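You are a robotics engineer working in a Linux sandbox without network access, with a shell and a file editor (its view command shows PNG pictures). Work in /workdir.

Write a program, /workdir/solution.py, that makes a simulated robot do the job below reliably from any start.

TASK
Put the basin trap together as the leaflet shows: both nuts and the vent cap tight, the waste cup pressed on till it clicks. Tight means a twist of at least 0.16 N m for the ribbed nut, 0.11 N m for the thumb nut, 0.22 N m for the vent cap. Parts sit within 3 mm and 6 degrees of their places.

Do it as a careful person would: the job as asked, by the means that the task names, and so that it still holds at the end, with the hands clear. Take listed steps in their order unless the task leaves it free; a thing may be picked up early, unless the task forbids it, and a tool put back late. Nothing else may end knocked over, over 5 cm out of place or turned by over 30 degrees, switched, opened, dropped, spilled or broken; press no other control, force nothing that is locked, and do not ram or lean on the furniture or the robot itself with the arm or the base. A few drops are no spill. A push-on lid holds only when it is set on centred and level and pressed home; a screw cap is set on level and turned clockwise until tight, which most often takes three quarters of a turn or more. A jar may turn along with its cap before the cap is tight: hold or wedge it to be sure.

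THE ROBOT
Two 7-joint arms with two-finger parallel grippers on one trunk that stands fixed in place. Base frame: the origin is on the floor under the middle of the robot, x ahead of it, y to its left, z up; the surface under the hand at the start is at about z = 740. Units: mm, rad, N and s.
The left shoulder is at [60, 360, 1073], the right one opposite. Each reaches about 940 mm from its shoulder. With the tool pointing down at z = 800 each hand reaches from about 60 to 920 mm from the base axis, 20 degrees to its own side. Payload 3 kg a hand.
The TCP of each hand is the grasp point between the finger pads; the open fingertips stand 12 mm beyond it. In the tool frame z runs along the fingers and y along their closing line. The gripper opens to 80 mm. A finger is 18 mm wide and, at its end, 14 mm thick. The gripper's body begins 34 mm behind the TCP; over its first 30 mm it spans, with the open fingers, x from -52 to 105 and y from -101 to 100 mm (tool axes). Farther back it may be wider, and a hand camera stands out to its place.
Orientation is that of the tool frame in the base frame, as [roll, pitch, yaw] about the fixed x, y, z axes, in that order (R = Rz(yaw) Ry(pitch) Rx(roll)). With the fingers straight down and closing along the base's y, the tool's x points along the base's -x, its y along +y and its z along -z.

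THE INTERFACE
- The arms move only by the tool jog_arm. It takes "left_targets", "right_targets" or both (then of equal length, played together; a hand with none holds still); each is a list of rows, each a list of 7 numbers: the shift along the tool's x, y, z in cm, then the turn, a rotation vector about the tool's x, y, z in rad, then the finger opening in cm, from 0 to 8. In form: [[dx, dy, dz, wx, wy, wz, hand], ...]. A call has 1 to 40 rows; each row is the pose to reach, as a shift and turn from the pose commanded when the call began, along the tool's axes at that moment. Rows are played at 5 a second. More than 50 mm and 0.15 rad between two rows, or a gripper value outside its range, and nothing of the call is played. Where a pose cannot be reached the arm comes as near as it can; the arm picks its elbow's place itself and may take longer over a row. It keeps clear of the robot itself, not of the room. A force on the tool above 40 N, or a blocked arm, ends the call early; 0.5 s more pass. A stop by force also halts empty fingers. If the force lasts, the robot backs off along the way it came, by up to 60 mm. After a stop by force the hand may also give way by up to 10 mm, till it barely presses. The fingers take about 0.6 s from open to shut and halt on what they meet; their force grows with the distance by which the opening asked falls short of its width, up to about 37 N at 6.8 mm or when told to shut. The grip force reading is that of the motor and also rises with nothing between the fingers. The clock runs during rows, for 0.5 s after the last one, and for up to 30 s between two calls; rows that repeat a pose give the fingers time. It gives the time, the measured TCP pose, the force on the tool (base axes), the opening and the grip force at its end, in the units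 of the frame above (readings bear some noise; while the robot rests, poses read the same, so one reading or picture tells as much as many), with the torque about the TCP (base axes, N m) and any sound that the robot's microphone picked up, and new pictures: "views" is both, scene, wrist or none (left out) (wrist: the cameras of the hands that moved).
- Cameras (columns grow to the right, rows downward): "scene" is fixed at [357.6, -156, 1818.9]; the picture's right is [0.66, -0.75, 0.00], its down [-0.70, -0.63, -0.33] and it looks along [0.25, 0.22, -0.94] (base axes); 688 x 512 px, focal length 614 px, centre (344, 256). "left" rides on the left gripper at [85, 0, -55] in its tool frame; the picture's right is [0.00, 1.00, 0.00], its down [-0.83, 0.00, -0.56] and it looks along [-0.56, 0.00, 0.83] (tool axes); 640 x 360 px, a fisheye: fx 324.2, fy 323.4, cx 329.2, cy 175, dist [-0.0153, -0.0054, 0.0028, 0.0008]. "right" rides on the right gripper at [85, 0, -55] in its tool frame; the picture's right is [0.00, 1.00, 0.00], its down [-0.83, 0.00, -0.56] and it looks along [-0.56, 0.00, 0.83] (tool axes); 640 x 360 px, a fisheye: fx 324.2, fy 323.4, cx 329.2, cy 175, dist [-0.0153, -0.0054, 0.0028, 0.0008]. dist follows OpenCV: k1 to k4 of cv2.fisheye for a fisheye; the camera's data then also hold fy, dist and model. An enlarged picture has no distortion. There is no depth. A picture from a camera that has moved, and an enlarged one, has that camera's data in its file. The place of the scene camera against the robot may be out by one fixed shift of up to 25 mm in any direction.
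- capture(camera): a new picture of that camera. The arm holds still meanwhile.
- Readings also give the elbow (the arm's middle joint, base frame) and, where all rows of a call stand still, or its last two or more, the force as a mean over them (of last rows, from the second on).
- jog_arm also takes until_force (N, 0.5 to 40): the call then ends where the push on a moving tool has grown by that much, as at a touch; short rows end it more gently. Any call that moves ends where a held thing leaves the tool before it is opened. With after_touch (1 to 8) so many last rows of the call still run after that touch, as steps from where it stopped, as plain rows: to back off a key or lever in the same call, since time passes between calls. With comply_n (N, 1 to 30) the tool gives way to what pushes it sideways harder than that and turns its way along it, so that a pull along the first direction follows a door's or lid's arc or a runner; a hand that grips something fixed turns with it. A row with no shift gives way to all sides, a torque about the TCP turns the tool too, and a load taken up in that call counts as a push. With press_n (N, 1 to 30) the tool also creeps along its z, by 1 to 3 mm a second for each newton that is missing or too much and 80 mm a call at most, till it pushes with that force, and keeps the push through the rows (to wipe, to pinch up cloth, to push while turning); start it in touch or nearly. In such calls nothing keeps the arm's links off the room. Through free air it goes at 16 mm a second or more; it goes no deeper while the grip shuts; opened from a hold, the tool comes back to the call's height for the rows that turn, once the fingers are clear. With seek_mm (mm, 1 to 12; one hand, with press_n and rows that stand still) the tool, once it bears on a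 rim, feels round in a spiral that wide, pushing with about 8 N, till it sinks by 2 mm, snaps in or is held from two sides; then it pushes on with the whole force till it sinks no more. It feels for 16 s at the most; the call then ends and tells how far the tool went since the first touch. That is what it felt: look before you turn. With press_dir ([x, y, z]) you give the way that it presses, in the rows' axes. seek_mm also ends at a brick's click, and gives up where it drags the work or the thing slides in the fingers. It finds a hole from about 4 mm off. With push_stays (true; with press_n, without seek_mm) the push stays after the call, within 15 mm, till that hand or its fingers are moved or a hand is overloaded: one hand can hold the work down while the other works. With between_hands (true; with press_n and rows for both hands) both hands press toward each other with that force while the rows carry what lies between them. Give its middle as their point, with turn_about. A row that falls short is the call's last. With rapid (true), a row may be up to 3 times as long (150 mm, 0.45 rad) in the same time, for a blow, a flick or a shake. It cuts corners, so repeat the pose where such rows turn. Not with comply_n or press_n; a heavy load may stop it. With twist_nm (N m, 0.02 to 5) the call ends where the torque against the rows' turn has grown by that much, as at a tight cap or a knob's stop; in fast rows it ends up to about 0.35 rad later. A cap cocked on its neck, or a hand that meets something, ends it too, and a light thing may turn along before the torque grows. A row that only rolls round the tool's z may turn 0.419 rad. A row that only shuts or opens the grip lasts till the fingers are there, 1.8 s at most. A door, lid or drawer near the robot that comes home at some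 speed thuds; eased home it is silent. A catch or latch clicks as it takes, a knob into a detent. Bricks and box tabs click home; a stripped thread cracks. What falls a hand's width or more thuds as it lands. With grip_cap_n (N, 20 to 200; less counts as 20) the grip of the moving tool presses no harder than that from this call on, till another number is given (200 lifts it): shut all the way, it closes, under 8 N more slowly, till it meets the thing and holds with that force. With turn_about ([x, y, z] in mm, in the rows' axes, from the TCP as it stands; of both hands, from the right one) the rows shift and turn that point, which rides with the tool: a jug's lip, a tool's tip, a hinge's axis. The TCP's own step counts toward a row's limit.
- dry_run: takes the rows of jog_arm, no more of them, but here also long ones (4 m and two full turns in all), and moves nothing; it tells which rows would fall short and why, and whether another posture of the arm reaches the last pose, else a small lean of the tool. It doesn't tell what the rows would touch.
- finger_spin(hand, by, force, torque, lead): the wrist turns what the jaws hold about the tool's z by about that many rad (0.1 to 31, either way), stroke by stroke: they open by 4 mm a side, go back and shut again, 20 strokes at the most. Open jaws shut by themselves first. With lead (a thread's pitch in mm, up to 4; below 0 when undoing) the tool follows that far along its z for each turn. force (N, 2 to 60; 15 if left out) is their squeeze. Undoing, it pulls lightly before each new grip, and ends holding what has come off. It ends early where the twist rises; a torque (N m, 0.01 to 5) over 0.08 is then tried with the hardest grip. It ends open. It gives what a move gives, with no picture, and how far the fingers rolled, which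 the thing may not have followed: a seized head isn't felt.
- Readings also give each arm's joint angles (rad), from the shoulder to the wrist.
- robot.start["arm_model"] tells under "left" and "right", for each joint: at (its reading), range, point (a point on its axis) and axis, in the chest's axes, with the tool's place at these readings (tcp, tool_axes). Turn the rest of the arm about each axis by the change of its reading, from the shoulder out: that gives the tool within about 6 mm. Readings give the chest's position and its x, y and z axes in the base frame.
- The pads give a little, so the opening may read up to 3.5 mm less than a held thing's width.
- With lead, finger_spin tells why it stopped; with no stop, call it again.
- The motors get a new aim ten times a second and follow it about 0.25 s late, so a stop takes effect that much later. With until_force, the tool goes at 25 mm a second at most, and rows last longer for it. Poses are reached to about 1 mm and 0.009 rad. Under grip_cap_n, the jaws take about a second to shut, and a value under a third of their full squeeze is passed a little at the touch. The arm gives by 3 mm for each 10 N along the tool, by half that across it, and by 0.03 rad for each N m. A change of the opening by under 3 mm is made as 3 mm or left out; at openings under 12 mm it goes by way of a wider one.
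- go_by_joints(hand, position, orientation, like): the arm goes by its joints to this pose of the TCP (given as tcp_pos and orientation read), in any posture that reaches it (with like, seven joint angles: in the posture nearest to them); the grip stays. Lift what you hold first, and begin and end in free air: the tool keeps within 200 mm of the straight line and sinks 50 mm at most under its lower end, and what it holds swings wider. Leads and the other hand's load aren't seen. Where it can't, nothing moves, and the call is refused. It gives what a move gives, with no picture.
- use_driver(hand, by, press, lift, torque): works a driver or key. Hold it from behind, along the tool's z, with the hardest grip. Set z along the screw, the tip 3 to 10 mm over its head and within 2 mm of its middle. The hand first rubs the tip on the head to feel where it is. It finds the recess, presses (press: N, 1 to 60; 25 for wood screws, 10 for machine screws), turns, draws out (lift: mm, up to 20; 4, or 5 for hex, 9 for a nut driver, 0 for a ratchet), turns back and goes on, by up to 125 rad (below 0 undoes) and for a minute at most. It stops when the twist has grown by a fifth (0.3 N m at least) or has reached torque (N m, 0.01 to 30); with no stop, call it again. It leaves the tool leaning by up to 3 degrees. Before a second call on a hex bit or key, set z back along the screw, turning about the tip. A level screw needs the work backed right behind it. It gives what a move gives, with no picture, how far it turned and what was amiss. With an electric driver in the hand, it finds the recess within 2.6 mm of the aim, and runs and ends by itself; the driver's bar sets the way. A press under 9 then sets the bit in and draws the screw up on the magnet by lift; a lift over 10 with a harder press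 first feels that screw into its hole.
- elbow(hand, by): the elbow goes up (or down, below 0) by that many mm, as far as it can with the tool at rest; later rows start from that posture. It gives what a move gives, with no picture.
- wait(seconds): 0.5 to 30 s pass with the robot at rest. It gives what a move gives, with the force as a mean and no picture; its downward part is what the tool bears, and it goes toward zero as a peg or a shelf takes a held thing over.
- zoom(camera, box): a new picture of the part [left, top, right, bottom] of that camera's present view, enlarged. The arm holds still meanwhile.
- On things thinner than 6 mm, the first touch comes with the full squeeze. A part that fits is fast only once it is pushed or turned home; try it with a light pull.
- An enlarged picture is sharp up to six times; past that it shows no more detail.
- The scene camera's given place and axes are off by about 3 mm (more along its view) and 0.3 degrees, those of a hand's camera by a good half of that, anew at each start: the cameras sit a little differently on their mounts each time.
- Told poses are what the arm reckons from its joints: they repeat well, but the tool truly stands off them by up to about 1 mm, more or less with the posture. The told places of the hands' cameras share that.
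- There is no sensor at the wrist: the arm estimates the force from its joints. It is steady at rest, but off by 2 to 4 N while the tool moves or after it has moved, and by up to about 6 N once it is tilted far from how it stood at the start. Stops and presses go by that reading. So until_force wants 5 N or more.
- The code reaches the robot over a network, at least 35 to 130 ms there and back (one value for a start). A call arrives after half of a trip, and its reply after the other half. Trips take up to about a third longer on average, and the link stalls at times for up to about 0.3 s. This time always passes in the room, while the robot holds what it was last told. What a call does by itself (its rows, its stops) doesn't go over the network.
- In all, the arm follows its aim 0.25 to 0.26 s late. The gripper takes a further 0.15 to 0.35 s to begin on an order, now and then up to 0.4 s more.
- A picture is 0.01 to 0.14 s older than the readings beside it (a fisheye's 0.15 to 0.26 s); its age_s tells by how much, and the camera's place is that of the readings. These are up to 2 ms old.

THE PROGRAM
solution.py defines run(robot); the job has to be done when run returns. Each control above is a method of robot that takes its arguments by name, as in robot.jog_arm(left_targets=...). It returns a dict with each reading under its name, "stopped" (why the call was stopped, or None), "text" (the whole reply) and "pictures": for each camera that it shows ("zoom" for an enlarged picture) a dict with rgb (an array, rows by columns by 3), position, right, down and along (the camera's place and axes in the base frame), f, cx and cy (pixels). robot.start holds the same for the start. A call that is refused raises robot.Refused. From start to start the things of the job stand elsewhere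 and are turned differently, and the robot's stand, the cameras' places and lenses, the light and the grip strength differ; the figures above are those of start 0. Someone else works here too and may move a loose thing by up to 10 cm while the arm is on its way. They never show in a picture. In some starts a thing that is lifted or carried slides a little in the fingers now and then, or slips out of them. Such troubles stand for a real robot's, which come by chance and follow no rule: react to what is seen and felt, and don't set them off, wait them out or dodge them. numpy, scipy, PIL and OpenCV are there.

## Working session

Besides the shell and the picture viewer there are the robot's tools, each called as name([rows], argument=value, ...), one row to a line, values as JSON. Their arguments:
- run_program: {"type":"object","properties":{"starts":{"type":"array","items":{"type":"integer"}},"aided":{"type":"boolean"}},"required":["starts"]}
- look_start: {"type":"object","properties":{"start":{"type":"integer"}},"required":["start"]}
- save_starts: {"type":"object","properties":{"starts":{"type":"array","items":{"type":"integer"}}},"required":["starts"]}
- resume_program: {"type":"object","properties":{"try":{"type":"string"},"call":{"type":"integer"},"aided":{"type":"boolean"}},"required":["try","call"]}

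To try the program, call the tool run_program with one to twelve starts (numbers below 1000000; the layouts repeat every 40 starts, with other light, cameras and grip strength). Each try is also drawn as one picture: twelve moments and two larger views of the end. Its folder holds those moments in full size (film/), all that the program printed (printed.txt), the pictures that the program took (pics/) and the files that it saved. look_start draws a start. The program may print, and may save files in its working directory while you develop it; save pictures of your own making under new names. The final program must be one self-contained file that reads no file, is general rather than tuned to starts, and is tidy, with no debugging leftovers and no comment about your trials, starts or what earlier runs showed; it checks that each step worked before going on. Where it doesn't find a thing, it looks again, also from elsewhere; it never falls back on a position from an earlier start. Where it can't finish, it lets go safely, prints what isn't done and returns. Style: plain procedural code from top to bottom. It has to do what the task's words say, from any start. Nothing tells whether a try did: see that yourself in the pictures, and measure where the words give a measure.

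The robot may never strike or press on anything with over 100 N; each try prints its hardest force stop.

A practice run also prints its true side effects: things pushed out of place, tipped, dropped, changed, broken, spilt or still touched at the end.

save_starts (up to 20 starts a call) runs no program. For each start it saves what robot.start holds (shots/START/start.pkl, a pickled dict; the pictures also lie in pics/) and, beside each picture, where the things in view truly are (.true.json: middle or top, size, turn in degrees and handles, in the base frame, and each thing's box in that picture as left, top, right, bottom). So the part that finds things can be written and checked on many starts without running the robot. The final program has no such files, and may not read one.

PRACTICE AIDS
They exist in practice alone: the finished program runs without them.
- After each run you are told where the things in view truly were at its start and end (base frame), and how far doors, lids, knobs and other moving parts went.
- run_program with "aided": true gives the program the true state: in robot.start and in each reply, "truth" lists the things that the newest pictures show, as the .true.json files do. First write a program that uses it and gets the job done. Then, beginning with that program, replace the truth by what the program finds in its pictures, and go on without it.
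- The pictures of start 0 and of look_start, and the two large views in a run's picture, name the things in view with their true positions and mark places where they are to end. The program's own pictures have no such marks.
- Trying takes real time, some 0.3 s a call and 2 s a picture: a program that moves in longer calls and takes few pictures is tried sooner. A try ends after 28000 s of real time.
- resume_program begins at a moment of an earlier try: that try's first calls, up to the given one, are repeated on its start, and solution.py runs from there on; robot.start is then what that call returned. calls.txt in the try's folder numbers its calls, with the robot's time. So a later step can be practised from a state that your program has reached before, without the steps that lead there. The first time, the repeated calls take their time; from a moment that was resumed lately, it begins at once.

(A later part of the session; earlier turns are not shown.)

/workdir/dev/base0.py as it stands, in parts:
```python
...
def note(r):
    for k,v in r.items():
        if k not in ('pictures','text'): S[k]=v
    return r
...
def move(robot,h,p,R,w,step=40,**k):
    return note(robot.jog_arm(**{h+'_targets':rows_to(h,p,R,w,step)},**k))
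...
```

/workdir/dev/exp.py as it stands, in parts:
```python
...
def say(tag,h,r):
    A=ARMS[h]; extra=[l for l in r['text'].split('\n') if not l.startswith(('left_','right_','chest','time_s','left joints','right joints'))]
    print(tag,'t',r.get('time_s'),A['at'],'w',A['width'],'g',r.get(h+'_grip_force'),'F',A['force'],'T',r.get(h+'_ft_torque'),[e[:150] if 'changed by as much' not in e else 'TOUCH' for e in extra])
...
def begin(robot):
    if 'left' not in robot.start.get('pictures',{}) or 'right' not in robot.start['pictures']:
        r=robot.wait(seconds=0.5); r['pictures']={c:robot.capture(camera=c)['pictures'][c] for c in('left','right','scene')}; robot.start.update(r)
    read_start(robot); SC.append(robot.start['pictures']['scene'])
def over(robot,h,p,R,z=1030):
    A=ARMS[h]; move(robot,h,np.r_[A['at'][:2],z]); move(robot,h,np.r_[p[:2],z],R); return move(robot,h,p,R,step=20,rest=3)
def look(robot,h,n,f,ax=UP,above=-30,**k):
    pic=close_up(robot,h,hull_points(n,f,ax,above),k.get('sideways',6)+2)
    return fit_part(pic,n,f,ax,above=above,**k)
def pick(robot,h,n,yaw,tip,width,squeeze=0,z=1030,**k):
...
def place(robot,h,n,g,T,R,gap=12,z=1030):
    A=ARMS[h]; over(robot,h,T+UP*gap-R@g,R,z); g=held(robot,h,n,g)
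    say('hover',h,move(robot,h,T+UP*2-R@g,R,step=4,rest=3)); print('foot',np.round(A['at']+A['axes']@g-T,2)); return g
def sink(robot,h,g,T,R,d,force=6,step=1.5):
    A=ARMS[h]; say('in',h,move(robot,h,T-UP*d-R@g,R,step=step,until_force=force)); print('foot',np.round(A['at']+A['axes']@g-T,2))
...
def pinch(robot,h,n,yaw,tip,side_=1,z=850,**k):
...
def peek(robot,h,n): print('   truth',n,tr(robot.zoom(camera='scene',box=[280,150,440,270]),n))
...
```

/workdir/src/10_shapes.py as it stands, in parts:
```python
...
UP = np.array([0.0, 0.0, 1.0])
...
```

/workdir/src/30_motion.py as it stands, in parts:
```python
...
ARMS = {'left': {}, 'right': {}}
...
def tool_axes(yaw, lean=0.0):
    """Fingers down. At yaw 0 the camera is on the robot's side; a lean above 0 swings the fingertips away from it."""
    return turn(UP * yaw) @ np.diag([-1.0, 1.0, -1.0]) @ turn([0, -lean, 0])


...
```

```bash
cd /workdir && cat dev/exp.py dev/dbg.py dev/mk.sh dev/util.py dev/sheet.py; echo ------; tail -60 solution.py
```

```text
NAMES={'inlet pipe':'pipe','blue washer':'washer','red ring':'ring','valve seat':'seat','valve float':'float','black gasket':'gasket','strainer':'strainer','drain cover':'cover','ribbed nut':'nut','vent cap':'cap','waste cup':'cup','thumb nut':'thumb'}
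P11=dict(cup=(469,467,740),ring=(606,524,757),strainer=(617,448,757),gasket=(630,364,757),washer=(642,287,757),nut=(817,461,740),pipe=(477,97,740),inlet=(589,114,865),vent=(589,24,885),float=(475,-352,740),thumb=(526,-230,740),seat=(586,-154,740),cover=(420,-106,740),cap=(538,-76,740))
P11={k:np.array(v,float) for k,v in P11.items()}
def say(tag,h,r):
    A=ARMS[h]; extra=[l for l in r['text'].split('\n') if not l.startswith(('left_','right_','chest','time_s','left joints','right joints'))]
    print(tag,'t',r.get('time_s'),A['at'],'w',A['width'],'g',r.get(h+'_grip_force'),'F',A['force'],'T',r.get(h+'_ft_torque'),[e[:150] if 'changed by as much' not in e else 'TOUCH' for e in extra])
def side(robot,p,half=60):
    sc=SC[0]; u,v=project(sc,np.array(p,float)); robot.zoom(camera='scene',box=[int(u-half),int(v-half*.75),int(u+half),int(v+half*.75)])
SC=[]
def begin(robot):
    if 'left' not in robot.start.get('pictures',{}) or 'right' not in robot.start['pictures']:
        r=robot.wait(seconds=0.5); r['pictures']={c:robot.capture(camera=c)['pictures'][c] for c in('left','right','scene')}; robot.start.update(r)
    read_start(robot); SC.append(robot.start['pictures']['scene'])
def over(robot,h,p,R,z=1030):
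    A=ARMS[h]; move(robot,h,np.r_[A['at'][:2],z]); move(robot,h,np.r_[p[:2],z],R); return move(robot,h,p,R,step=20,rest=3)
def look(robot,h,n,f,ax=UP,above=-30,**k):
    pic=close_up(robot,h,hull_points(n,f,ax,above),k.get('sideways',6)+2)
    return fit_part(pic,n,f,ax,above=above,**k)
def pick(robot,h,n,yaw,tip,width,squeeze=0,z=1030,**k):
    A=ARMS[h]; R=tool_axes(yaw); A['opening']=80
    over(robot,h,P11[n]+UP*(HEIGHT[n]+30),R,z)
    f,a,q=look(robot,h,n,P11[n]); f[2]=P11[n][2]
    move(robot,h,f+UP*(HEIGHT[n]+20),R,opening=min(80,width+16))
    say('down',h,move(robot,h,f+UP*(12+tip),R,step=8,rest=3))
    say('shut',h,move(robot,h,opening=squeeze,rest=4,**k))
    g=(f-A['at'])@A['axes']; print('expected in hand',np.round(g,2))
    say('lift',h,move(robot,h,A['at']+UP*40,step=10,rest=3))
    return held(robot,h,n,g)
def held(robot,h,n,g):
    A=ARMS[h]; f,a,q=look(robot,h,n,A['at']+A['axes']@g,sideways=4,depth=4,tilt=.15,squash=np.eye(3)-np.outer(A['axes'][:,1],A['axes'][:,1])*(1-A['width']/2/RADIUS[n] if n in('washer','ring','gasket') else 0))
    g=(f-A['at'])@A['axes']; print('in hand',np.round(g,2),np.round(np.degrees(a@A['axes'])[:2],1)); return g

def place(robot,h,n,g,T,R,gap=12,z=1030):
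    A=ARMS[h]; over(robot,h,T+UP*gap-R@g,R,z); g=held(robot,h,n,g)
    say('hover',h,move(robot,h,T+UP*2-R@g,R,step=4,rest=3)); print('foot',np.round(A['at']+A['axes']@g-T,2)); return g
def sink(robot,h,g,T,R,d,force=6,step=1.5):
    A=ARMS[h]; say('in',h,move(robot,h,T-UP*d-R@g,R,step=step,until_force=force)); print('foot',np.round(A['at']+A['axes']@g-T,2))
def tr(r,n): return [(t['centre'],t['yaw'],t['tilt']) for t in r.get('truth',[]) if NAMES.get(t['name'])==n]
def held(robot,h,n,g):
    A=ARMS[h]; f,a,q=look(robot,h,n,A['at']+A['axes']@g,sideways=4,depth=4,tilt=.15)
    g=(f-A['at'])@A['axes']; print('in hand',np.round(g,2),np.round(np.degrees(a@A['axes'])[:2],1)); return g
def pinch(robot,h,n,yaw,tip,side_=1,z=850,**k):
    A=ARMS[h]; R=tool_axes(yaw); A['opening']=80
    over(robot,h,P11[n]+UP*(HEIGHT[n]+30),R,z)
    f,a,q=look(robot,h,n,P11[n]); f[2]=P11[n][2]
    ri=min(r for r,z in PROFILE[n]); mid=(RADIUS[n]+np.sqrt(ri**2-64))/2; c=f+R[:,1]*mid*side_
    move(robot,h,c+UP*(HEIGHT[n]+20),R,opening=RADIUS[n]-np.sqrt(ri**2-64)+8,rest=4)
    say('down',h,move(robot,h,c+UP*(12.3+tip),R,step=4,rest=3))
    say('shut',h,move(robot,h,opening=0,rest=4,**k))
    g=(f-A['at'])@A['axes']; print('expected in hand',np.round(g,2))
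    say('lift',h,move(robot,h,A['at']+UP*40,step=10,rest=3))
    return held(robot,h,n,g)
def peek(robot,h,n): print('   truth',n,tr(robot.zoom(camera='scene',box=[280,150,440,270]),n))
def calib(robot,h,n,I,yaws,z=990):
    A=ARMS[h]; obs=[]; over(robot,h,I+UP*60,tool_axes(yaws[0]),z)
    for yaw in yaws:
        move(robot,h,I+UP*50,tool_axes(yaw),rest=3); obs.append((A['axes'],look(robot,h,n,I,above=-10)[0]))
    M=np.vstack([np.c_[np.eye(2),-R[:2,:2]] for R,f in obs]); b=np.concatenate([f[:2] for R,f in obs]); x=np.linalg.lstsq(M,b)[0]
    A['lens_shift']=np.r_[-x[2:],np.mean([f[2] for R,f in obs])-I[2]]; print('cal',x,np.round(M@x-b,2),A['lens_shift']); return np.r_[x[:2],I[2]]
def overlay(pic,name,foot,axis,above=-30,text='',squash=np.eye(3)):
    im=pic['rgb'].copy(); Fm=swing(UP,axis)
    if 'hidden' in pic: im[pic['hidden']>0]=im[pic['hidden']>0]//2+np.uint8([60,0,0])
    P,T,W=visible_edges(name,(pic['position']-foot)@Fm,above)
    for (u,v),w in zip(project(pic,foot+P@Fm.T@squash),W):
        if abs(u)<5000 and abs(v)<5000: cv2.circle(im,(int(round(u)),int(round(v))),2,(255,0,255) if w==1 else (0,255,255),-1)
    cv2.putText(im,text,(5,30),0,1,(255,255,0),2)
    return im

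import pickle as _pk
_fit=fit_part; _n=[0]
def fit_part(picture,name,foot,axis=UP,**k):
    f,a,q=_fit(picture,name,foot,axis,**k); _n[0]+=1
    cv2.imwrite('fit_%03d_%s.jpg'%(_n[0],name),overlay(picture,name,f,a,k.get('above',-30),'%d %s %.2f'%(_n[0],name,q),k.get('squash',np.eye(3)))[...,::-1])
    p=dict(picture); p['rgb']=cv2.imencode('.png',p['rgb'])[1]
    if 'hidden' in p: p['hidden']=cv2.imencode('.png',p['hidden'])[1]
    _pk.dump(dict(pic=p,name=name,foot=foot,axis=axis,k=k,out=(f,a,q),arms={h:{x:A.get(x) for x in('at','axes','width','holds','lens_shift')} for h,A in ARMS.items()}),open('fit_%03d_%s.pkl'%(_n[0],name),'wb'))
    print('   fit',_n[0],name,np.round(f,2),'d',np.round(f-foot,1),'tilt',np.round(np.degrees(a[:2]),1),'%.2f'%q)
    return f,a,q
np.set_printoptions(suppress=True,linewidth=200)
#!/bin/bash
# experiment build: lib up to 30 + debug + stdin
cd /workdir; cat src/10*.py src/20*.py src/30*.py dev/dbg.py dev/exp.py - > solution.py; python3 -m py_compile solution.py
import json, numpy as np, glob, os
from PIL import Image
def load(path):
    path=path.replace('.png','').replace('.json','')
    d=json.load(open(path+'.json'))
    d={k:(np.array(v) if isinstance(v,list) else v) for k,v in d.items()}
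    d['rgb']=np.array(Image.open(path+'.png').convert('RGB'))
    return d
def montage(ims,out,cols,size=None):
    import cv2
    if size: ims=[cv2.resize(i,(size,int(i.shape[0]*size/i.shape[1])),interpolation=cv2.INTER_AREA) for i in ims]
    h=max(i.shape[0] for i in ims); w=max(i.shape[1] for i in ims)
    S=np.zeros((h*((len(ims)+cols-1)//cols),w*min(cols,len(ims)),3),np.uint8)
    for k,i in enumerate(ims): S[(k//cols)*h:(k//cols)*h+i.shape[0],(k%cols)*w:(k%cols)*w+i.shape[1]]=i if i.ndim==3 else i[...,None]
    Image.fromarray(S).save(out)
def lib(upto='99'):
    ns={}
    for f in sorted(glob.glob('/workdir/src/*.py')):
        if os.path.basename(f)[:2]<=upto: exec(compile(open(f).read(),f,'exec'),ns)
    return ns
import sys, numpy as np
from PIL import Image
def sheet(files, out, cols, scale=1.0):
    ims=[Image.open(f).convert('RGB') for f in files]
    w=max(i.width for i in ims); h=max(i.height for i in ims)
    w=int(w*scale); h=int(h*scale)
    rows=(len(ims)+cols-1)//cols
    S=Image.new('RGB',(w*cols,h*rows))
    for k,i in enumerate(ims):
        S.paste(i.resize((int(i.width*scale),int(i.height*scale)),Image.LANCZOS),((k%cols)*w,(k//cols)*h))
    S.save(out)
if __name__=='__main__':
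    sheet(sys.argv[4:], sys.argv[1], int(sys.argv[2]), float(sys.argv[3]))
------
def pick(robot,h,n,yaw,tip,width,squeeze=0,z=1030,**k):
    A=ARMS[h]; R=tool_axes(yaw); A['opening']=80
    over(robot,h,P11[n]+UP*(HEIGHT[n]+30),R,z)
    f,a,q=look(robot,h,n,P11[n]); f[2]=P11[n][2]
    move(robot,h,f+UP*(HEIGHT[n]+20),R,opening=min(80,width+16))
    say('down',h,move(robot,h,f+UP*(12+tip),R,step=8,rest=3))
    say('shut',h,move(robot,h,opening=squeeze,rest=4,**k))
    g=(f-A['at'])@A['axes']; print('expected in hand',np.round(g,2))
    say('lift',h,move(robot,h,A['at']+UP*40,step=10,rest=3))
    return held(robot,h,n,g)
def held(robot,h,n,g):
    A=ARMS[h]; f,a,q=look(robot,h,n,A['at']+A['axes']@g,sideways=4,depth=4,tilt=.15,squash=np.eye(3)-np.outer(A['axes'][:,1],A['axes'][:,1])*(1-A['width']/2/RADIUS[n] if n in('washer','ring','gasket') else 0))
    g=(f-A['at'])@A['axes']; print('in hand',np.round(g,2),np.round(np.degrees(a@A['axes'])[:2],1)); return g

def place(robot,h,n,g,T,R,gap=12,z=1030):
    A=ARMS[h]; over(robot,h,T+UP*gap-R@g,R,z); g=held(robot,h,n,g)
    say('hover',h,move(robot,h,T+UP*2-R@g,R,step=4,rest=3)); print('foot',np.round(A['at']+A['axes']@g-T,2)); return g
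def sink(robot,h,g,T,R,d,force=6,step=1.5):
    A=ARMS[h]; say('in',h,move(robot,h,T-UP*d-R@g,R,step=step,until_force=force)); print('foot',np.round(A['at']+A['axes']@g-T,2))
def tr(r,n): return [(t['centre'],t['yaw'],t['tilt']) for t in r.get('truth',[]) if NAMES.get(t['name'])==n]
def held(robot,h,n,g):
    A=ARMS[h]; f,a,q=look(robot,h,n,A['at']+A['axes']@g,sideways=4,depth=4,tilt=.15)
    g=(f-A['at'])@A['axes']; print('in hand',np.round(g,2),np.round(np.degrees(a@A['axes'])[:2],1)); return g
def pinch(robot,h,n,yaw,tip,side_=1,z=850,**k):
    A=ARMS[h]; R=tool_axes(yaw); A['opening']=80
    over(robot,h,P11[n]+UP*(HEIGHT[n]+30),R,z)
    f,a,q=look(robot,h,n,P11[n]); f[2]=P11[n][2]
    ri=min(r for r,z in PROFILE[n]); mid=(RADIUS[n]+np.sqrt(ri**2-64))/2; c=f+R[:,1]*mid*side_
    move(robot,h,c+UP*(HEIGHT[n]+20),R,opening=RADIUS[n]-np.sqrt(ri**2-64)+8,rest=4)
    say('down',h,move(robot,h,c+UP*(12.3+tip),R,step=4,rest=3))
    say('shut',h,move(robot,h,opening=0,rest=4,**k))
    g=(f-A['at'])@A['axes']; print('expected in hand',np.round(g,2))
    say('lift',h,move(robot,h,A['at']+UP*40,step=10,rest=3))
    return held(robot,h,n,g)
def peek(robot,h,n): print('   truth',n,tr(robot.zoom(camera='scene',box=[280,150,440,270]),n))
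def calib(robot,h,n,I,yaws,z=990):
    A=ARMS[h]; obs=[]; over(robot,h,I+UP*60,tool_axes(yaws[0]),z)
    for yaw in yaws:
        move(robot,h,I+UP*50,tool_axes(yaw),rest=3); obs.append((A['axes'],look(robot,h,n,I,above=-10)[0]))
    M=np.vstack([np.c_[np.eye(2),-R[:2,:2]] for R,f in obs]); b=np.concatenate([f[:2] for R,f in obs]); x=np.linalg.lstsq(M,b)[0]
    A['lens_shift']=np.r_[-x[2:],np.mean([f[2] for R,f in obs])-I[2]]; print('cal',x,np.round(M@x-b,2),A['lens_shift']); return np.r_[x[:2],I[2]]
def run(robot):
    begin(robot); h='left'; A=ARMS[h]
    T=np.array([589.4,114.77,919.4]); R=tool_axes(0)
    V=calib(robot,h,'vent',np.array([589.6,24.2,885.]),(1,-.5,-2))
    g=pinch(robot,h,'ring',0,1.2,side_=-1,z=980,grip_cap_n=20)
    over(robot,h,V+UP*12-R@g,R,990); g=place(robot,h,'ring',g,V,R,z=930)
    sink(robot,h,g,V,R,5,step=0.7)
    say('open',h,move(robot,h,opening=18,rest=4,grip_cap_n=200)); move(robot,h,np.r_[A['at'][:2],990]); peek(robot,h,'ring')
    move(robot,h,np.array([450,450,1000.]))
    h='right'; A=ARMS[h]
    V=calib(robot,h,'vent',np.array([589.6,24.2,885.]),(1.8,.5,-1))
    g=pick(robot,h,'seat',0,15.5,32,z=980); g=place(robot,h,'seat',g,V,R,z=980); sink(robot,h,g,V,R,20)
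    move(robot,h,opening=44,rest=3); move(robot,h,A['at']+UP*40,rest=3); S=look(robot,h,'seat',V-UP*14.3,above=14)[0]; peek(robot,h,'seat'); S=S+UP*23
    g=pick(robot,h,'float',0,22,12,z=980); g=place(robot,h,'float',g,S,R,z=980); sink(robot,h,g,S,R,30)
    move(robot,h,opening=24,rest=3); move(robot,h,A['at']+UP*40,rest=3); peek(robot,h,'float')
    g=pick(robot,h,'cap',0,22,46,z=980); g=place(robot,h,'cap',g,V,R,gap=30,z=990); sink(robot,h,g,V,R,20); peek(robot,h,'cap')
    r=note(robot.finger_spin(hand=h,by=25,force=25,torque=0.4,lead=3)); say('spin',h,r); peek(robot,h,'cap')
    move(robot,h,A['at']+UP*50,opening=80,rest=3); look(robot,h,'cap',V-UP*12,above=3)
    move(robot,h,np.array([450,-400,1000.]))
```

resume_program(try="011_start11", call=93, aided=true)

```text
start 11: the program ran to its end; ended at 486 s after 102 calls; force stops 0; side effects: none; picture: runs/012_start11/film.png
truly, at the start (base frame, mm): inlet pipe middle [477.0, 97.0, 782.0], turned 162.0 degrees; blue washer middle [642.0, 287.0, 761.0], turned -81.0 degrees; red ring middle [606.0, 524.0, 759.0], turned -81.0 degrees; valve seat middle [586.0, -154.0, 752.0], turned -58.0 degrees; valve float middle [475.0, -352.0, 756.0], turned -26.0 degrees; black gasket middle [630.0, 364.0, 760.0], turned -81.0 degrees; strainer middle [617.0, 448.0, 762.0], turned -81.0 degrees; drain cover middle [420.0, -106.0, 751.0], turned -7.0 degrees; ribbed nut middle [817.0, 461.0, 753.0], turned 84.0 degrees; vent cap middle [538.0, -76.0, 761.0], turned -173.0 degrees; waste cup middle [469.0, 467.0, 774.0], turned -5.0 degrees; thumb nut middle [526.0, -230.0, 746.0], turned 77.0 degrees; ribbed board middle [624.0, 404.0, 748.0], turned -81.0 degrees; leaflet middle [837.0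, -59.0, 873.0], turned -92.0 degrees
truly, at the end (base frame, mm): inlet pipe middle [589.0, 115.0, 877.0], turned -67.0 degrees; red ring middle [590.0, 24.0, 870.0], turned -83.0 degrees; valve float middle [590.0, 25.0, 891.0], turned -30.0 degrees; black gasket middle [630.0, 364.0, 760.0], turned -81.0 degrees; strainer middle [617.0, 448.0, 762.0], turned -81.0 degrees; drain cover middle [420.0, -106.0, 751.0], turned -7.0 degrees; ribbed nut middle [590.0, 115.0, 864.0], turned 87.0 degrees; vent cap middle [590.0, 25.0, 894.0], turned -79.0 degrees; waste cup middle [469.0, 467.0, 774.0], turned -5.0 degrees; thumb nut middle [526.0, -230.0, 746.0], turned 77.0 degrees; ribbed board middle [624.0, 404.0, 748.0], turned -81.0 degrees
1] 0.98
in hand [ 0.04  2.23 28.29] [ 0.1 -0.4]
hover t 352.5 [589.9  23.1 915.7] w 31.2 g 43.1 F [-1.9  0.   1.2] T [0.0, -0.31, 0.11] []
foot [-0.45  0.1   2.42]
in t 355.8 [590.3  24.7 899.3] w 31.2 g 42.5 F [-3.   3.5  1.8] T [0.17, -0.41, -0.01] ['TOUCH']
foot [  0.06   1.53 -13.99]
   fit 13 seat [590.    26.42 871.63] d [-0.3  1.   0.9] tilt [0. 0.] 0.95
   truth seat [([590.0, 24.0, 883.0], -58.0, 0)]
   fit 14 float [ 475.21 -350.11  739.01] d [ 0.2  1.9 -1. ] tilt [0. 0.] 1.00
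down t 370.5 [ 475.4 -350.3  773.9] w 27.8 g 0.0 F [-1.5 -1.7  0.8] T [0.26, -0.24, 0.15] []
shut t 372.5 [ 475.4 -350.3  773.9] w 10.4 g 43.3 F [-1.1 -1.8  0.8] T [0.25, -0.2, 0.15] []
expected in hand [ 0.19  0.2  33.9 ]
lift t 374.4 [ 475.2 -350.4  813.2] w 10.4 g 43.1 F [-1.2  1.1 -0.2] T [-0.23, -0.21, -0.08] []
   fit 15 float [ 475.18 -348.51  778.31] d [ 0.2  1.7 -1. ] tilt [-0.1 -0.2] 1.00
in hand [ 0.01  1.9  34.89] [ 0.1 -0.2]
   fit 16 float [590.51  26.01 906.31] d [ 0.1 -0.2 -0.1] tilt [ 0.2 -0.1] 1.00
in hand [-0.11  1.72 34.99] [-0.2 -0.1]
hover t 383.3 [590.2  24.6 931.4] w 10.9 g 43.7 F [-1.2 -2.1 -0.5] T [0.07, -0.24, 0.01] []
foot [ 0.31 -0.12  1.78]
in t 387.7 [590.3  25.4 909. ] w 10.9 g 43.0 F [-0.4 -2.4  0.2] T [0.16, -0.19, 0.11] ['TOUCH']
foot [  0.41   0.68 -20.62]
   truth float [([590.0, 25.0, 891.0], -30.0, 0)]
   fit 17 cap [538.71 -73.85 739.04] d [ 0.7  2.2 -1. ] tilt [0. 0.] 0.99
down t 400.1 [539.4 -73.7 773.5] w 61.9 g 0.0 F [-1.3 -0.3 -0.4] T [0.01, -0.28, 0.1] []
shut t 402.2 [539.3 -73.7 773.6] w 45.5 g 43.2 F [-0.9 -0.3 -0.7] T [0.03, -0.24, 0.11] []
expected in hand [ 0.59 -0.2  33.6 ]
lift t 404.1 [539.4 -73.8 813.4] w 45.5 g 43.3 F [-1.  -0.2 -0.5] T [0.17, -0.24, -0.02] []
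   fit 18 cap [538.95 -72.15 778.42] d [ 0.1  1.8 -1.4] tilt [-0.1 -0.2] 1.00
in hand [ 0.45  1.6  34.98] [ 0.1 -0.1]
   fit 19 cap [590.69  25.56 915.3 ] d [-0.1 -0.1  0.1] tilt [-0.  -0.2] 1.00
in hand [ 0.51  1.5  34.91] [ 0.  -0.1]
hover t 412.1 [591.4  23.6 921.8] w 45.5 g 42.7 F [-2.  -1.4 -0.5] T [0.18, -0.13, 0.05] []
foot [ 0.64 -0.24  1.9 ]
in t 413.9 [590.8  25.  917.5] w 44.5 g 38.8 F [-1.8  1.2  0.2] T [0.18, -0.13, 0.13] ['TOUCH']
foot [ 0.14  1.09 -2.41]
   truth cap [([590.0, 25.0, 902.0], -169.0, 0)]
spin t 480.9 [590.   25.3 909.7] w 67.6 g 0.0 F [-1.7 -1.8 -0.8] T [0.27, -0.29, 0.1] ['fingers rolled: 17.279', 'strokes: 7']
   truth cap [([590.0, 25.0, 894.0], -79.0, 0)]
   fit 20 cap [591.74  24.97 872.5 ] d [ 1.5 -0.4 -0.5] tilt [0. 0.] 0.98
```

```bash
cd /workdir && cat runs/012_start11/printed.txt | cut -c1-220 && ls runs/012_start11 && tail -30 runs/012_start11/calls.txt | cut -c1-200
```

```text
   fit 1 vent [590.12  24.24 884.46] d [ 0.5  0.  -0.5] tilt [0. 0.] 0.98
   fit 2 vent [589.28  23.41 884.58] d [-0.3 -0.8 -0.4] tilt [0. 0.] 0.95
   fit 3 vent [588.46  24.41 884.56] d [-1.1  0.2 -0.4] tilt [0. 0.] 0.97
cal [589.31569985  24.35158334   0.35585202   0.79532321] [ 0.05 -0.02 -0.04  0.07 -0.02 -0.05] [-0.35585202 -0.79532321 -0.46540077]
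   fit 4 ring [605.68 521.78 756.22] d [-0.3 -2.2 -0.8] tilt [0. 0.] 0.97
down t 289.1 [605.3 501.8 770.5] w 14.3 g 0.1 F [0.  0.4 0.2] T [0.26, 0.08, 0.38] []
shut t 291.5 [605.4 501.9 770.5] w 5.5 g 22.4 F [-0.1  0.5  0.1] T [0.28, 0.04, 0.39] []
expected in hand [-0.25 19.88 13.49]
lift t 293.4 [605.4 501.  810.5] w 5.5 g 22.6 F [-0.3  0.9 -0.7] T [0.06, 0.02, -0.11] []
   fit 5 ring [605.25 518.79 796.25] d [-0.4 -2.1 -0.8] tilt [-0.2  0.5] 0.98
in hand [ 0.18 17.8  14.24] [0.2 0.5]
   fit 6 ring [589.77  24.09 896.41] d [ 0.1  0.2 -0.2] tilt [-0.2  0.6] 0.99
in hand [ 0.09 18.   14.48] [0.2 0.5]
hover t 306.4 [589.7   6.9 901.6] w 5.5 g 22.9 F [0.1 0.7 0.1] T [-0.14, 0.0, 0.26] []
foot [0.32 0.54 2.11]
in t 309.1 [589.1   6.7 898.3] w 5.5 g 22.4 F [-0.3  1.1 -0.7] T [0.06, -0.07, 0.29] ['TOUCH']
foot [-0.28  0.34 -1.19]
open t 311.0 [589.2   6.7 898.3] w 17.4 g 0.1 F [-0.5  0.9 -1. ] T [0.05, -0.1, 0.28] []
   truth ring [([590.0, 25.0, 879.0], -83.0, 15)]
   fit 7 vent [589.45  25.33 888.14] d [-0.2  1.1  3.1] tilt [0. 0.] 0.97
   fit 8 vent [589.91  26.04 888.51] d [0.3 1.8 3.5] tilt [0. 0.] 0.89
   fit 9 vent [590.99  25.79 888.28] d [1.4 1.6 3.3] tilt [0. 0.] 0.93
cal [590.24970966  25.39129204   0.06617215  -0.78952241] [ 0.02 -0.05  0.02  0.08 -0.04 -0.02] [-0.06617215  0.78952241  3.30997205]
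   fit 10 seat [ 585.45 -151.69  739.31] d [-0.5  2.3 -0.7] tilt [0. 0.] 0.99
down t 340.7 [ 585.6 -151.2  767. ] w 48.1 g 0.0 F [-1.3 -0.7 -0.3] T [0.05, -0.47, -0.03] []
shut t 342.6 [ 585.6 -151.1  767. ] w 31.2 g 43.5 F [-1.3 -0.7 -0.2] T [0.05, -0.47, -0.01] []
expected in hand [ 0.25 -0.58 27.  ]
lift t 344.7 [ 585.7 -151.3  807.4] w 31.2 g 43.4 F [-1.7 -0.6 -2.4] T [0.12, -0.19, -0.03] []
   fit 11 seat [ 585.9  -149.7   778.95] d [ 0.6  2.2 -1.5] tilt [ 0.  -0.2] 1.00
in hand [-0.32  1.65 28.45] [ 0.2 -0.3]
   fit 12 seat [590.01  25.23 896.8 ] d [-0.4  0.6  0.2] tilt [-0.2 -0.1] 0.98
in hand [ 0.04  2.23 28.29] [ 0.1 -0.4]
hover t 352.5 [589.9  23.1 915.7] w 31.2 g 43.1 F [-1.9  0.   1.2] T [0.0, -0.31, 0.11] []
foot [-0.45  0.1   2.42]
in t 355.8 [590.3  24.7 899.3] w 31.2 g 42.5 F [-3.   3.5  1.8] T [0.17, -0.41, -0.01] ['TOUCH']
foot [  0.06   1.53 -13.99]
   fit 13 seat [590.    26.42 871.63] d [-0.3  1.   0.9] tilt [0. 0.] 0.95
   truth seat [([590.0, 24.0, 883.0], -58.0, 0)]
   fit 14 float [ 475.21 -350.11  739.01] d [ 0.2  1.9 -1. ] tilt [0. 0.] 1.00
down t 370.5 [ 475.4 -350.3  773.9] w 27.8 g 0.0 F [-1.5 -1.7  0.8] T [0.26, -0.24, 0.15] []
shut t 372.5 [ 475.4 -350.3  773.9] w 10.4 g 43.3 F [-1.1 -1.8  0.8] T [0.25, -0.2, 0.15] []
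expected in hand [ 0.19  0.2  33.9 ]
lift t 374.4 [ 475.2 -350.4  813.2] w 10.4 g 43.1 F [-1.2  1.1 -0.2] T [-0.23, -0.21, -0.08] []
   fit 15 float [ 475.18 -348.51  778.31] d [ 0.2  1.7 -1. ] tilt [-0.1 -0.2] 1.00
in hand [ 0.01  1.9  34.89] [ 0.1 -0.2]
   fit 16 float [590.51  26.01 906.31] d [ 0.1 -0.2 -0.1] tilt [ 0.2 -0.1] 1.00
in hand [-0.11  1.72 34.99] [-0.2 -0.1]
hover t 383.3 [590.2  24.6 931.4] w 10.9 g 43.7 F [-1.2 -2.1 -0.5] T [0.07, -0.24, 0.01] []
foot [ 0.31 -0.12  1.78]
in t 387.7 [590.3  25.4 909. ] w 10.9 g 43.0 F [-0.4 -2.4  0.2] T [0.16, -0.19, 0.11] ['TOUCH']
foot [  0.41   0.68 -20.62]
   truth float [([590.0, 25.0, 891.0], -30.0, 0)]
   fit 17 cap [538.71 -73.85 739.04] d [ 0.7  2.2 -1. ] tilt [0. 0.] 0.99
down t 400.1 [539.4 -73.7 773.5] w 61.9 g 0.0 F [-1.3 -0.3 -0.4] T [0.01, -0.28, 0.1] []
shut t 402.2 [539.3 -73.7 773.6] w 45.5 g 43.2 F [-0.9 -0.3 -0.7] T [0.03, -0.24, 0.11] []
expected in hand [ 0.59 -0.2  33.6 ]
lift t 404.1 [539.4 -73.8 813.4] w 45.5 g 43.3 F [-1.  -0.2 -0.5] T [0.17, -0.24, -0.02] []
   fit 18 cap [538.95 -72.15 778.42] d [ 0.1  1.8 -1.4] tilt [-0.1 -0.2] 1.00
in hand [ 0.45  1.6  34.98] [ 0.1 -0.1]
   fit 19 cap [590.69  25.56 915.3 ] d [-0.1 -0.1  0.1] tilt [-0.  -0.2] 1.00
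in hand [ 0.51  1.5  34.91] [ 0.  -0.1]
hover t 412.1 [591.4  23.6 921.8] w 45.5 g 42.7 F [-2.  -1.4 -0.5] T [0.18, -0.13, 0.05] []
foot [ 0.64 -0.24  1.9 ]
in t 413.9 [590.8  25.  917.5] w 44.5 g 38.8 F [-1.8  1.2  0.2] T [0.18, -0.13, 0.13] ['TOUCH']
foot [ 0.14  1.09 -2.41]
   truth cap [([590.0, 25.0, 902.0], -169.0, 0)]
spin t 480.9 [590.   25.3 909.7] w 67.6 g 0.0 F [-1.7 -1.8 -0.8] T [0.27, -0.29, 0.1] ['fingers rolled: 17.279', 'strokes: 7']
   truth cap [([590.0, 25.0, 894.0], -79.0, 0)]
   fit 20 cap [591.74  24.97 872.5 ] d [ 1.5 -0.4 -0.5] tilt [0. 0.] 0.98
calls.txt
film
film.png
fit_001_vent.jpg
fit_001_vent.pkl
fit_002_vent.jpg
fit_002_vent.pkl
fit_003_vent.jpg
fit_003_vent.pkl
fit_004_ring.jpg
fit_004_ring.pkl
fit_005_ring.jpg
fit_005_ring.pkl
fit_006_ring.jpg
fit_006_ring.pkl
fit_007_vent.jpg
fit_007_vent.pkl
fit_008_vent.jpg
fit_008_vent.pkl
fit_009_vent.jpg
fit_009_vent.pkl
fit_010_seat.jpg
fit_010_seat.pkl
fit_011_seat.jpg
fit_011_seat.pkl
fit_012_seat.jpg
fit_012_seat.pkl
fit_013_seat.jpg
fit_013_seat.pkl
fit_014_float.jpg
fit_014_float.pkl
fit_015_float.jpg
fit_015_float.pkl
fit_016_float.jpg
fit_016_float.pkl
fit_017_cap.jpg
fit_017_cap.pkl
fit_018_cap.jpg
fit_018_cap.pkl
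fit_019_cap.jpg
fit_019_cap.pkl
fit_020_cap.jpg
fit_020_cap.pkl
pics
printed.txt
solution.py
166 376.4 s jog_arm
167 379.8 s jog_arm
168 381.3 s jog_arm
169 381.3 s zoom
170 383.3 s jog_arm
171 387.7 s jog_arm
172 389.2 s jog_arm
173 390.7 s jog_arm
174 390.8 s zoom
175 392.3 s jog_arm
176 393.6 s jog_arm
177 396.6 s jog_arm
178 396.6 s zoom
179 398.1 s jog_arm
180 400.1 s jog_arm
181 402.2 s jog_arm
182 404.1 s jog_arm
183 404.2 s zoom
184 406.2 s jog_arm
185 407.5 s jog_arm
186 409.1 s jog_arm
187 409.1 s zoom
188 412.1 s jog_arm
189 413.9 s jog_arm
190 413.9 s zoom
191 480.9 s finger_spin
192 480.9 s zoom
193 482.4 s jog_arm
194 482.5 s zoom
195 486.3 s jog_arm
```

View /workdir/runs/012_start11/film.png

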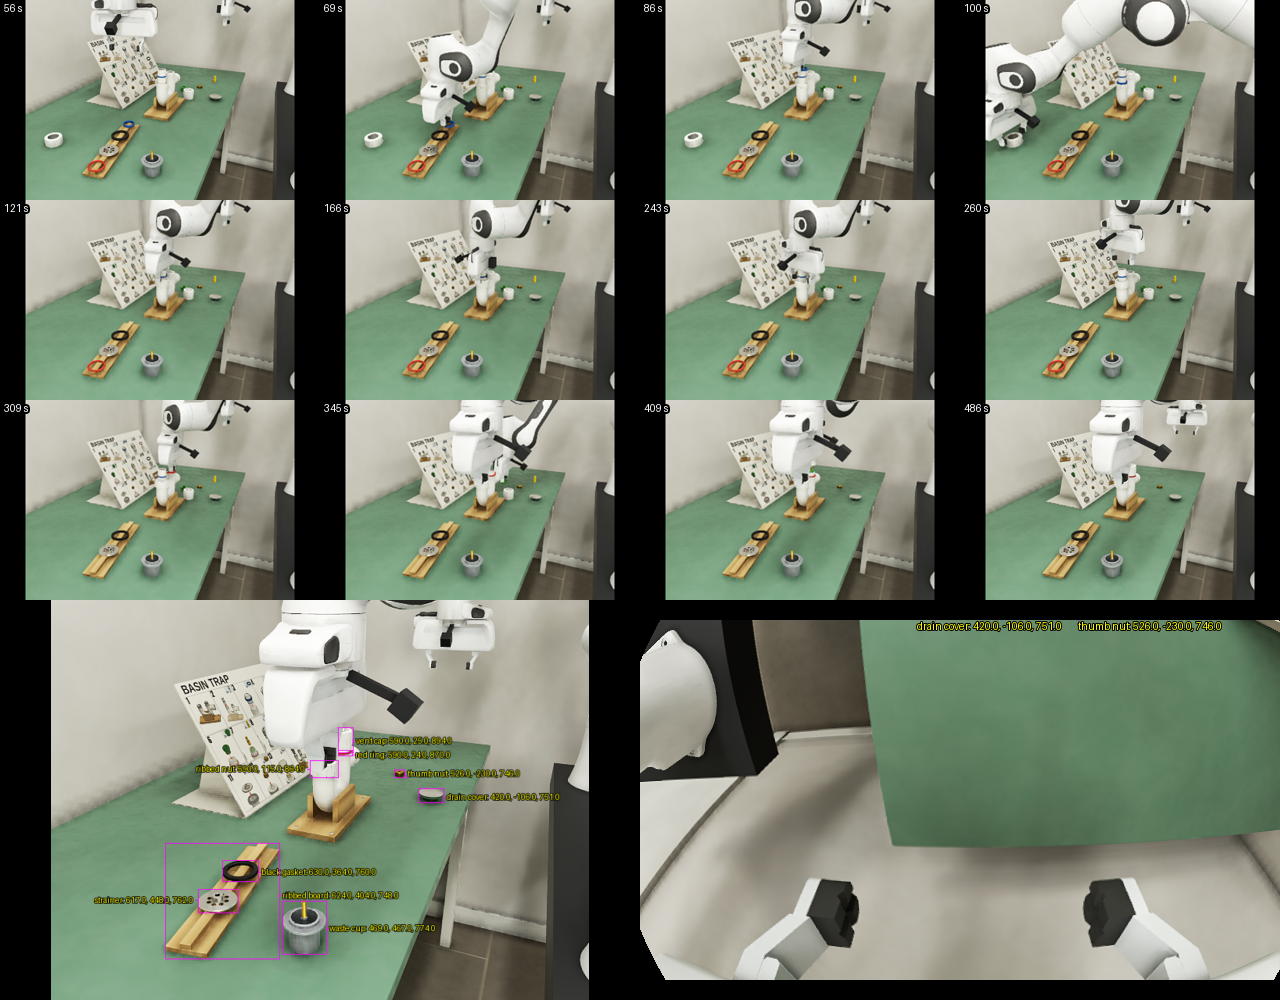

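```bash
cd /workdir
sed -i 's/np.r_\[-x\[2:\],np.mean/np.r_[x[2:],np.mean/' dev/exp.py && grep -n lens_shift dev/exp.py | cut -c1-150; python3 dev/sheet.py pics/s.png 4 0.5 runs/012_start11/fit_00[6789]*.jpg runs/012_start11/fit_01[02369]*.jpg runs/012_start11/fit_020*.jpg runs/012_start11/fit_017*.jpg
```

```text
59:    A['lens_shift']=np.r_[x[2:],np.mean([f[2] for R,f in obs])-I[2]]; print('cal',x,np.round(M@x-b,2),A['lens_shift']); return np.r_[x[:2],I[2]]
```

View /workdir/pics/s.png

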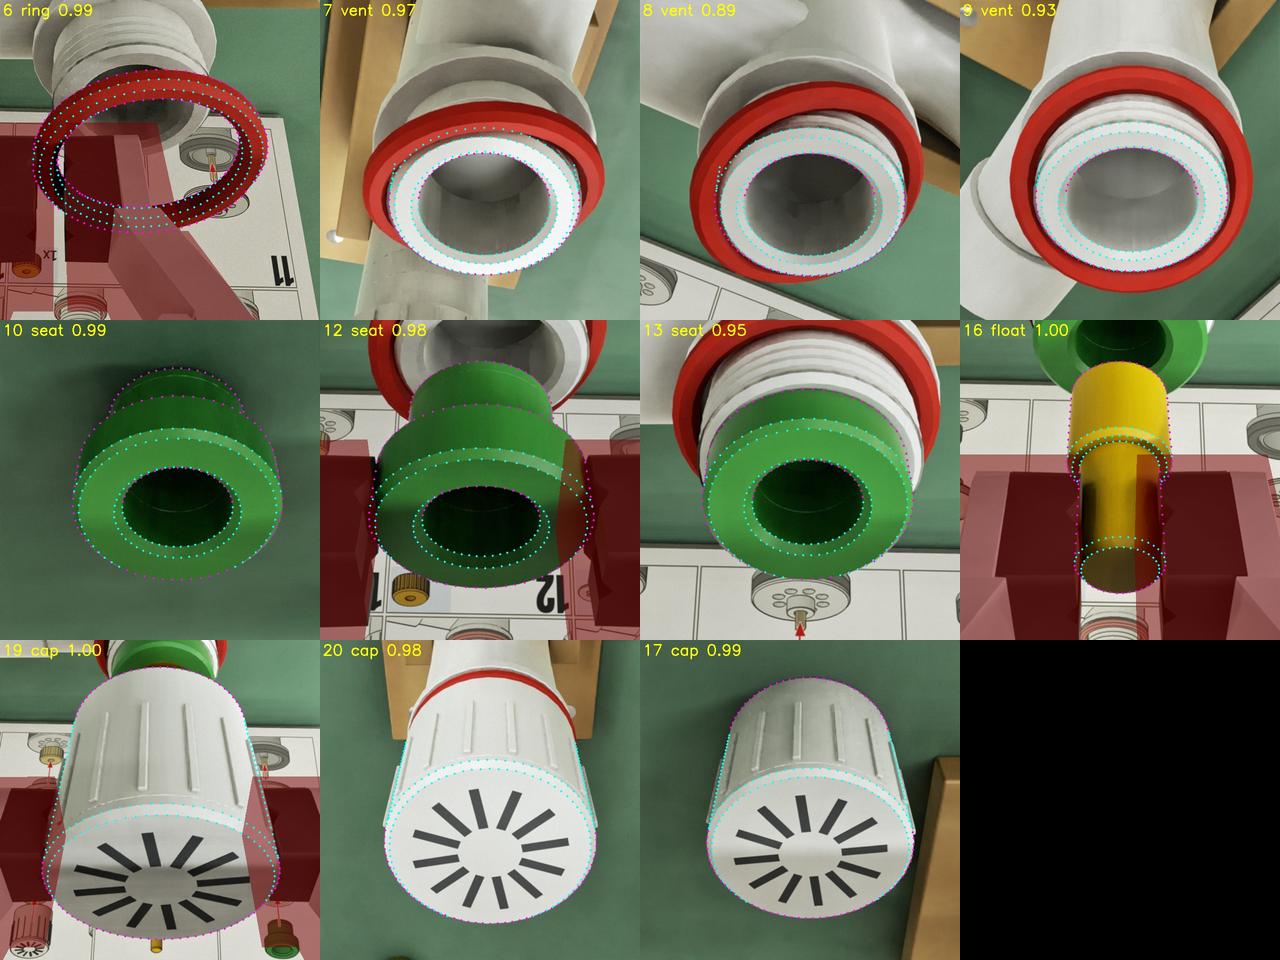

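```bash
cd /workdir && dev/mk.sh <<'EOF'
def run(robot):
    begin(robot); R=tool_axes(0)
    h='right'; A=ARMS[h]
    over(robot,h,np.array([590.1,25.2,909.7]),R,990)
    for k in range(2):
        r=note(robot.finger_spin(hand=h,by=6,force=25,torque=0.35,lead=3)); say('spin',h,r); print(r['stopped'], list(r.keys())); peek(robot,h,'cap')
    move(robot,h,A['at']+UP*90,opening=80); move(robot,h,np.array([450,-400,1000.]))
    h='left'; A=ARMS[h]; A['lens_shift']=np.array([.2,.85,-.6])
    T=np.array([589.4,114.6,919.4])
    g=pick(robot,h,'cup',0,28,57,z=1000); g=place(robot,h,'cup',g,T,R,z=1020); sink(robot,h,g,T,R,25,force=6); peek(robot,h,'cup')
    sink(robot,h,g,T,R,35,force=35,step=1.5); peek(robot,h,'cup')
    say('open',h,move(robot,h,opening=70,rest=3)); move(robot,h,A['at']+UP*50,rest=3); C=look(robot,h,'cup',T-UP*20,above=30)[0]; peek(robot,h,'cup')
EOF
```

```text
(no output)
```

resume_program(try="012_start11", call=195, aided=true)

```text
start 11: the program ran to its end; ended at 574 s after 35 calls; force stops 0; side effects: none; picture: runs/013_start11/film.png
truly, at the start (base frame, mm): inlet pipe middle [477.0, 97.0, 782.0], turned 162.0 degrees; blue washer middle [642.0, 287.0, 761.0], turned -81.0 degrees; red ring middle [606.0, 524.0, 759.0], turned -81.0 degrees; valve seat middle [586.0, -154.0, 752.0], turned -58.0 degrees; valve float middle [475.0, -352.0, 756.0], turned -26.0 degrees; black gasket middle [630.0, 364.0, 760.0], turned -81.0 degrees; strainer middle [617.0, 448.0, 762.0], turned -81.0 degrees; drain cover middle [420.0, -106.0, 751.0], turned -7.0 degrees; ribbed nut middle [817.0, 461.0, 753.0], turned 84.0 degrees; vent cap middle [538.0, -76.0, 761.0], turned -173.0 degrees; waste cup middle [469.0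, 467.0, 774.0], turned -5.0 degrees; thumb nut middle [526.0, -230.0, 746.0], turned 77.0 degrees; ribbed board middle [624.0, 404.0, 748.0], turned -81.0 degrees; leaflet middle [837.0, -59.0, 873.0], turned -92.0 degrees
truly, at the end (base frame, mm): inlet pipe middle [590.0, 115.0, 878.0], turned -67.0 degrees; red ring middle [590.0, 25.0, 870.0], turned -77.0 degrees; black gasket middle [630.0, 364.0, 760.0], turned -81.0 degrees; strainer middle [617.0, 448.0, 762.0], turned -81.0 degrees; drain cover middle [420.0, -106.0, 751.0], turned -7.0 degrees; ribbed nut middle [590.0, 115.0, 864.0], turned 87.0 degrees; vent cap middle [590.0, 25.0, 893.0], turned -175.0 degrees; waste cup middle [590.0, 115.0, 934.0], turned -5.0 degrees; thumb nut middle [526.0, -230.0, 746.0], turned 77.0 degrees; leaflet middle [837.0, -59.0, 873.0], turned -92.0 degrees; ribbed board middle [624.0, 404.0, 748.0], turned -81.0 degrees
for ['stopped', 'text', 'time_s', 'left_tcp_pos', 'left_orientation', 'left_ft_force', 'left_mean force', 'left_ft_torque', 'left_width', 'left_grip_force', 'left_joint angles', 'left_elbow', 'right_tcp_pos', 'right_orientation', 'right_ft_force', 'right_mean force', 'right_ft_torque', 'right_width', 'right_grip_force', 'right_joint angles', 'right_elbow', 'chest position', 'chest axes', 'fingers rolled', 'strokes', 'truth', 'pictures']
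   truth cap [([590.0, 25.0, 893.0], -175.0, 0)]
spin t 535.1 [590.3  25.7 908.8] w 67.6 g 0.1 F [-2.1 -1.9 -0.4] T [0.19, -0.35, 0.07] ['fingers rolled: 0.0', 'strokes: 2', 'stopped: the twist at the wrist rose to the torque asked for']
the twist at the wrist rose to the torque asked for ['stopped', 'text', 'time_s', 'left_tcp_pos', 'left_orientation', 'left_ft_force', 'left_mean force', 'left_ft_torque', 'left_width', 'left_grip_force', 'left_joint angles', 'left_elbow', 'right_tcp_pos', 'right_orientation', 'right_ft_force', 'right_mean force', 'right_ft_torque', 'right_width', 'right_grip_force', 'right_joint angles', 'right_elbow', 'chest position', 'chest axes', 'fingers rolled', 'strokes', 'truth', 'pictures']
   truth cap [([590.0, 25.0, 893.0], -175.0, 0)]
   fit 1 cup [468.56 465.95 739.87] d [-0.4 -1.  -0.1] tilt [0. 0.] 0.95
down t 549.5 [468.8 466.8 779.6] w 72.8 g 0.0 F [ 0.6 -0.1 -0.4] T [0.09, 0.06, 0.26] []
shut t 551.5 [468.8 466.8 779.6] w 55.6 g 42.8 F [ 0.5 -0.1 -0.3] T [0.1, 0.06, 0.26] []
expected in hand [ 0.52 -0.82 39.6 ]
lift t 553.6 [468.8 466.8 819.1] w 55.6 g 42.7 F [ 0.1  0.5 -0.7] T [-0.02, 0.04, 0.02] []
   fit 2 cup [468.61 466.11 779.31] d [ 0.   0.2 -0.2] tilt [-0.1 -0. ] 0.94
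in hand [ 0.47 -0.67 39.79] [-0.3 -0.1]
   fit 3 cup [589.38 114.8  931.32] d [ 0.1  0.2 -0.2] tilt [ 0.5 -0. ] 0.95
in hand [ 0.4  -0.42 39.98] [-0.3 -0. ]
hover t 563.0 [589.8 115.2 961.1] w 55.6 g 42.6 F [ 0.8  0.3 -1.1] T [0.0, 0.14, 0.06] []
foot [0.2  0.32 1.72]
in t 566.6 [589.9 115.6 941.2] w 55.6 g 43.0 F [0.2 1.  0.6] T [-0.01, -0.08, 0.22] ['TOUCH']
foot [  0.02   0.36 -18.17]
   truth cup [([590.0, 116.0, 935.0], -5.0, 1)]
in t 569.6 [591.4 114.  939.8] w 55.6 g 42.7 F [-4.2  4.1 29.9] T [0.22, 0.15, 0.05] ['heard: snap']
foot [  2.12  -0.96 -19.58]
   truth cup [([592.0, 114.0, 934.0], -5.0, 1)]
open t 571.8 [591.9 114.2 939.9] w 69.7 g 0.1 F [ 0.4  1.  -0.5] T [-0.07, 0.07, 0.13] []
   fit 4 cup [589.05 114.41 899.89] d [-0.3 -0.2  0.5] tilt [0. 0.] 0.94
   truth cup [([590.0, 115.0, 934.0], -5.0, 0)]
```

```bash
cd /workdir
dev/mk.sh <<'EOF'
def run(robot):
    begin(robot); R=tool_axes(0)
    h='left'; A=ARMS[h]; A['lens_shift']=np.array([.2,.85,-.6])
    C=np.array([589.3,114.6,900.]); T=C+UP*44.3
    g=pinch(robot,h,'gasket',0,1.2,side_=1,z=1030,grip_cap_n=20)
    g=place(robot,h,'gasket',g,T,R,gap=32,z=1030); sink(robot,h,g,T,R,5,step=0.7); peek(robot,h,'gasket')
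    say('open',h,move(robot,h,A['at']+R[:,1]*2.5,opening=16,rest=4,grip_cap_n=200)); peek(robot,h,'gasket'); move(robot,h,A['at']+UP*35,step=8); peek(robot,h,'gasket')
    move(robot,h,C+UP*100,opening=70,rest=3); look(robot,h,'gasket',C+UP*39.2,tilt=.2)
    T=C+UP*67.5
    g=pick(robot,h,'strainer',0,3.7,16,z=1030); g=place(robot,h,'strainer',g,T,R,z=1030); sink(robot,h,g,T,R,27,step=1); peek(robot,h,'strainer')
    move(robot,h,opening=30,rest=3); move(robot,h,C+UP*100,opening=70,rest=3); look(robot,h,'strainer',C+UP*45.2,tilt=.1)
    move(robot,h,np.array([450,450,1000.]))
    h='right'; A=ARMS[h]; A['lens_shift']=np.array([0,-.85,3.])
    g=pick(robot,h,'thumb',0,2,25,z=1030); over(robot,h,T+UP*40-R@g,R,1030); T=look(robot,h,'strainer',C+UP*45.2)[0]+UP*22.3
    g=place(robot,h,'thumb',g,T,R,z=1000); sink(robot,h,g,T,R,12,step=1); peek(robot,h,'thumb')
    for k in range(4):
        r=note(robot.finger_spin(hand=h,by=12,force=20,torque=0.18,lead=1.5)); say('spin',h,r); peek(robot,h,'thumb')
        if r['stopped']: break
    move(robot,h,C+UP*110,opening=70,rest=3); look(robot,h,'thumb',C+UP*56.2)
    T=T+UP*1
    g=pick(robot,h,'cover',0,5,54,z=1030); g=place(robot,h,'cover',g,T,R,gap=20,z=1030); sink(robot,h,g,T,R,20,step=1); peek(robot,h,'cover')
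    move(robot,h,opening=70,rest=3); move(robot,h,C+UP*120,rest=3); look(robot,h,'cover',C+UP*57,tilt=.1,above=10)
    move(robot,h,np.array([450,-400,1050.]))
EOF
```

```text
(no output)
```

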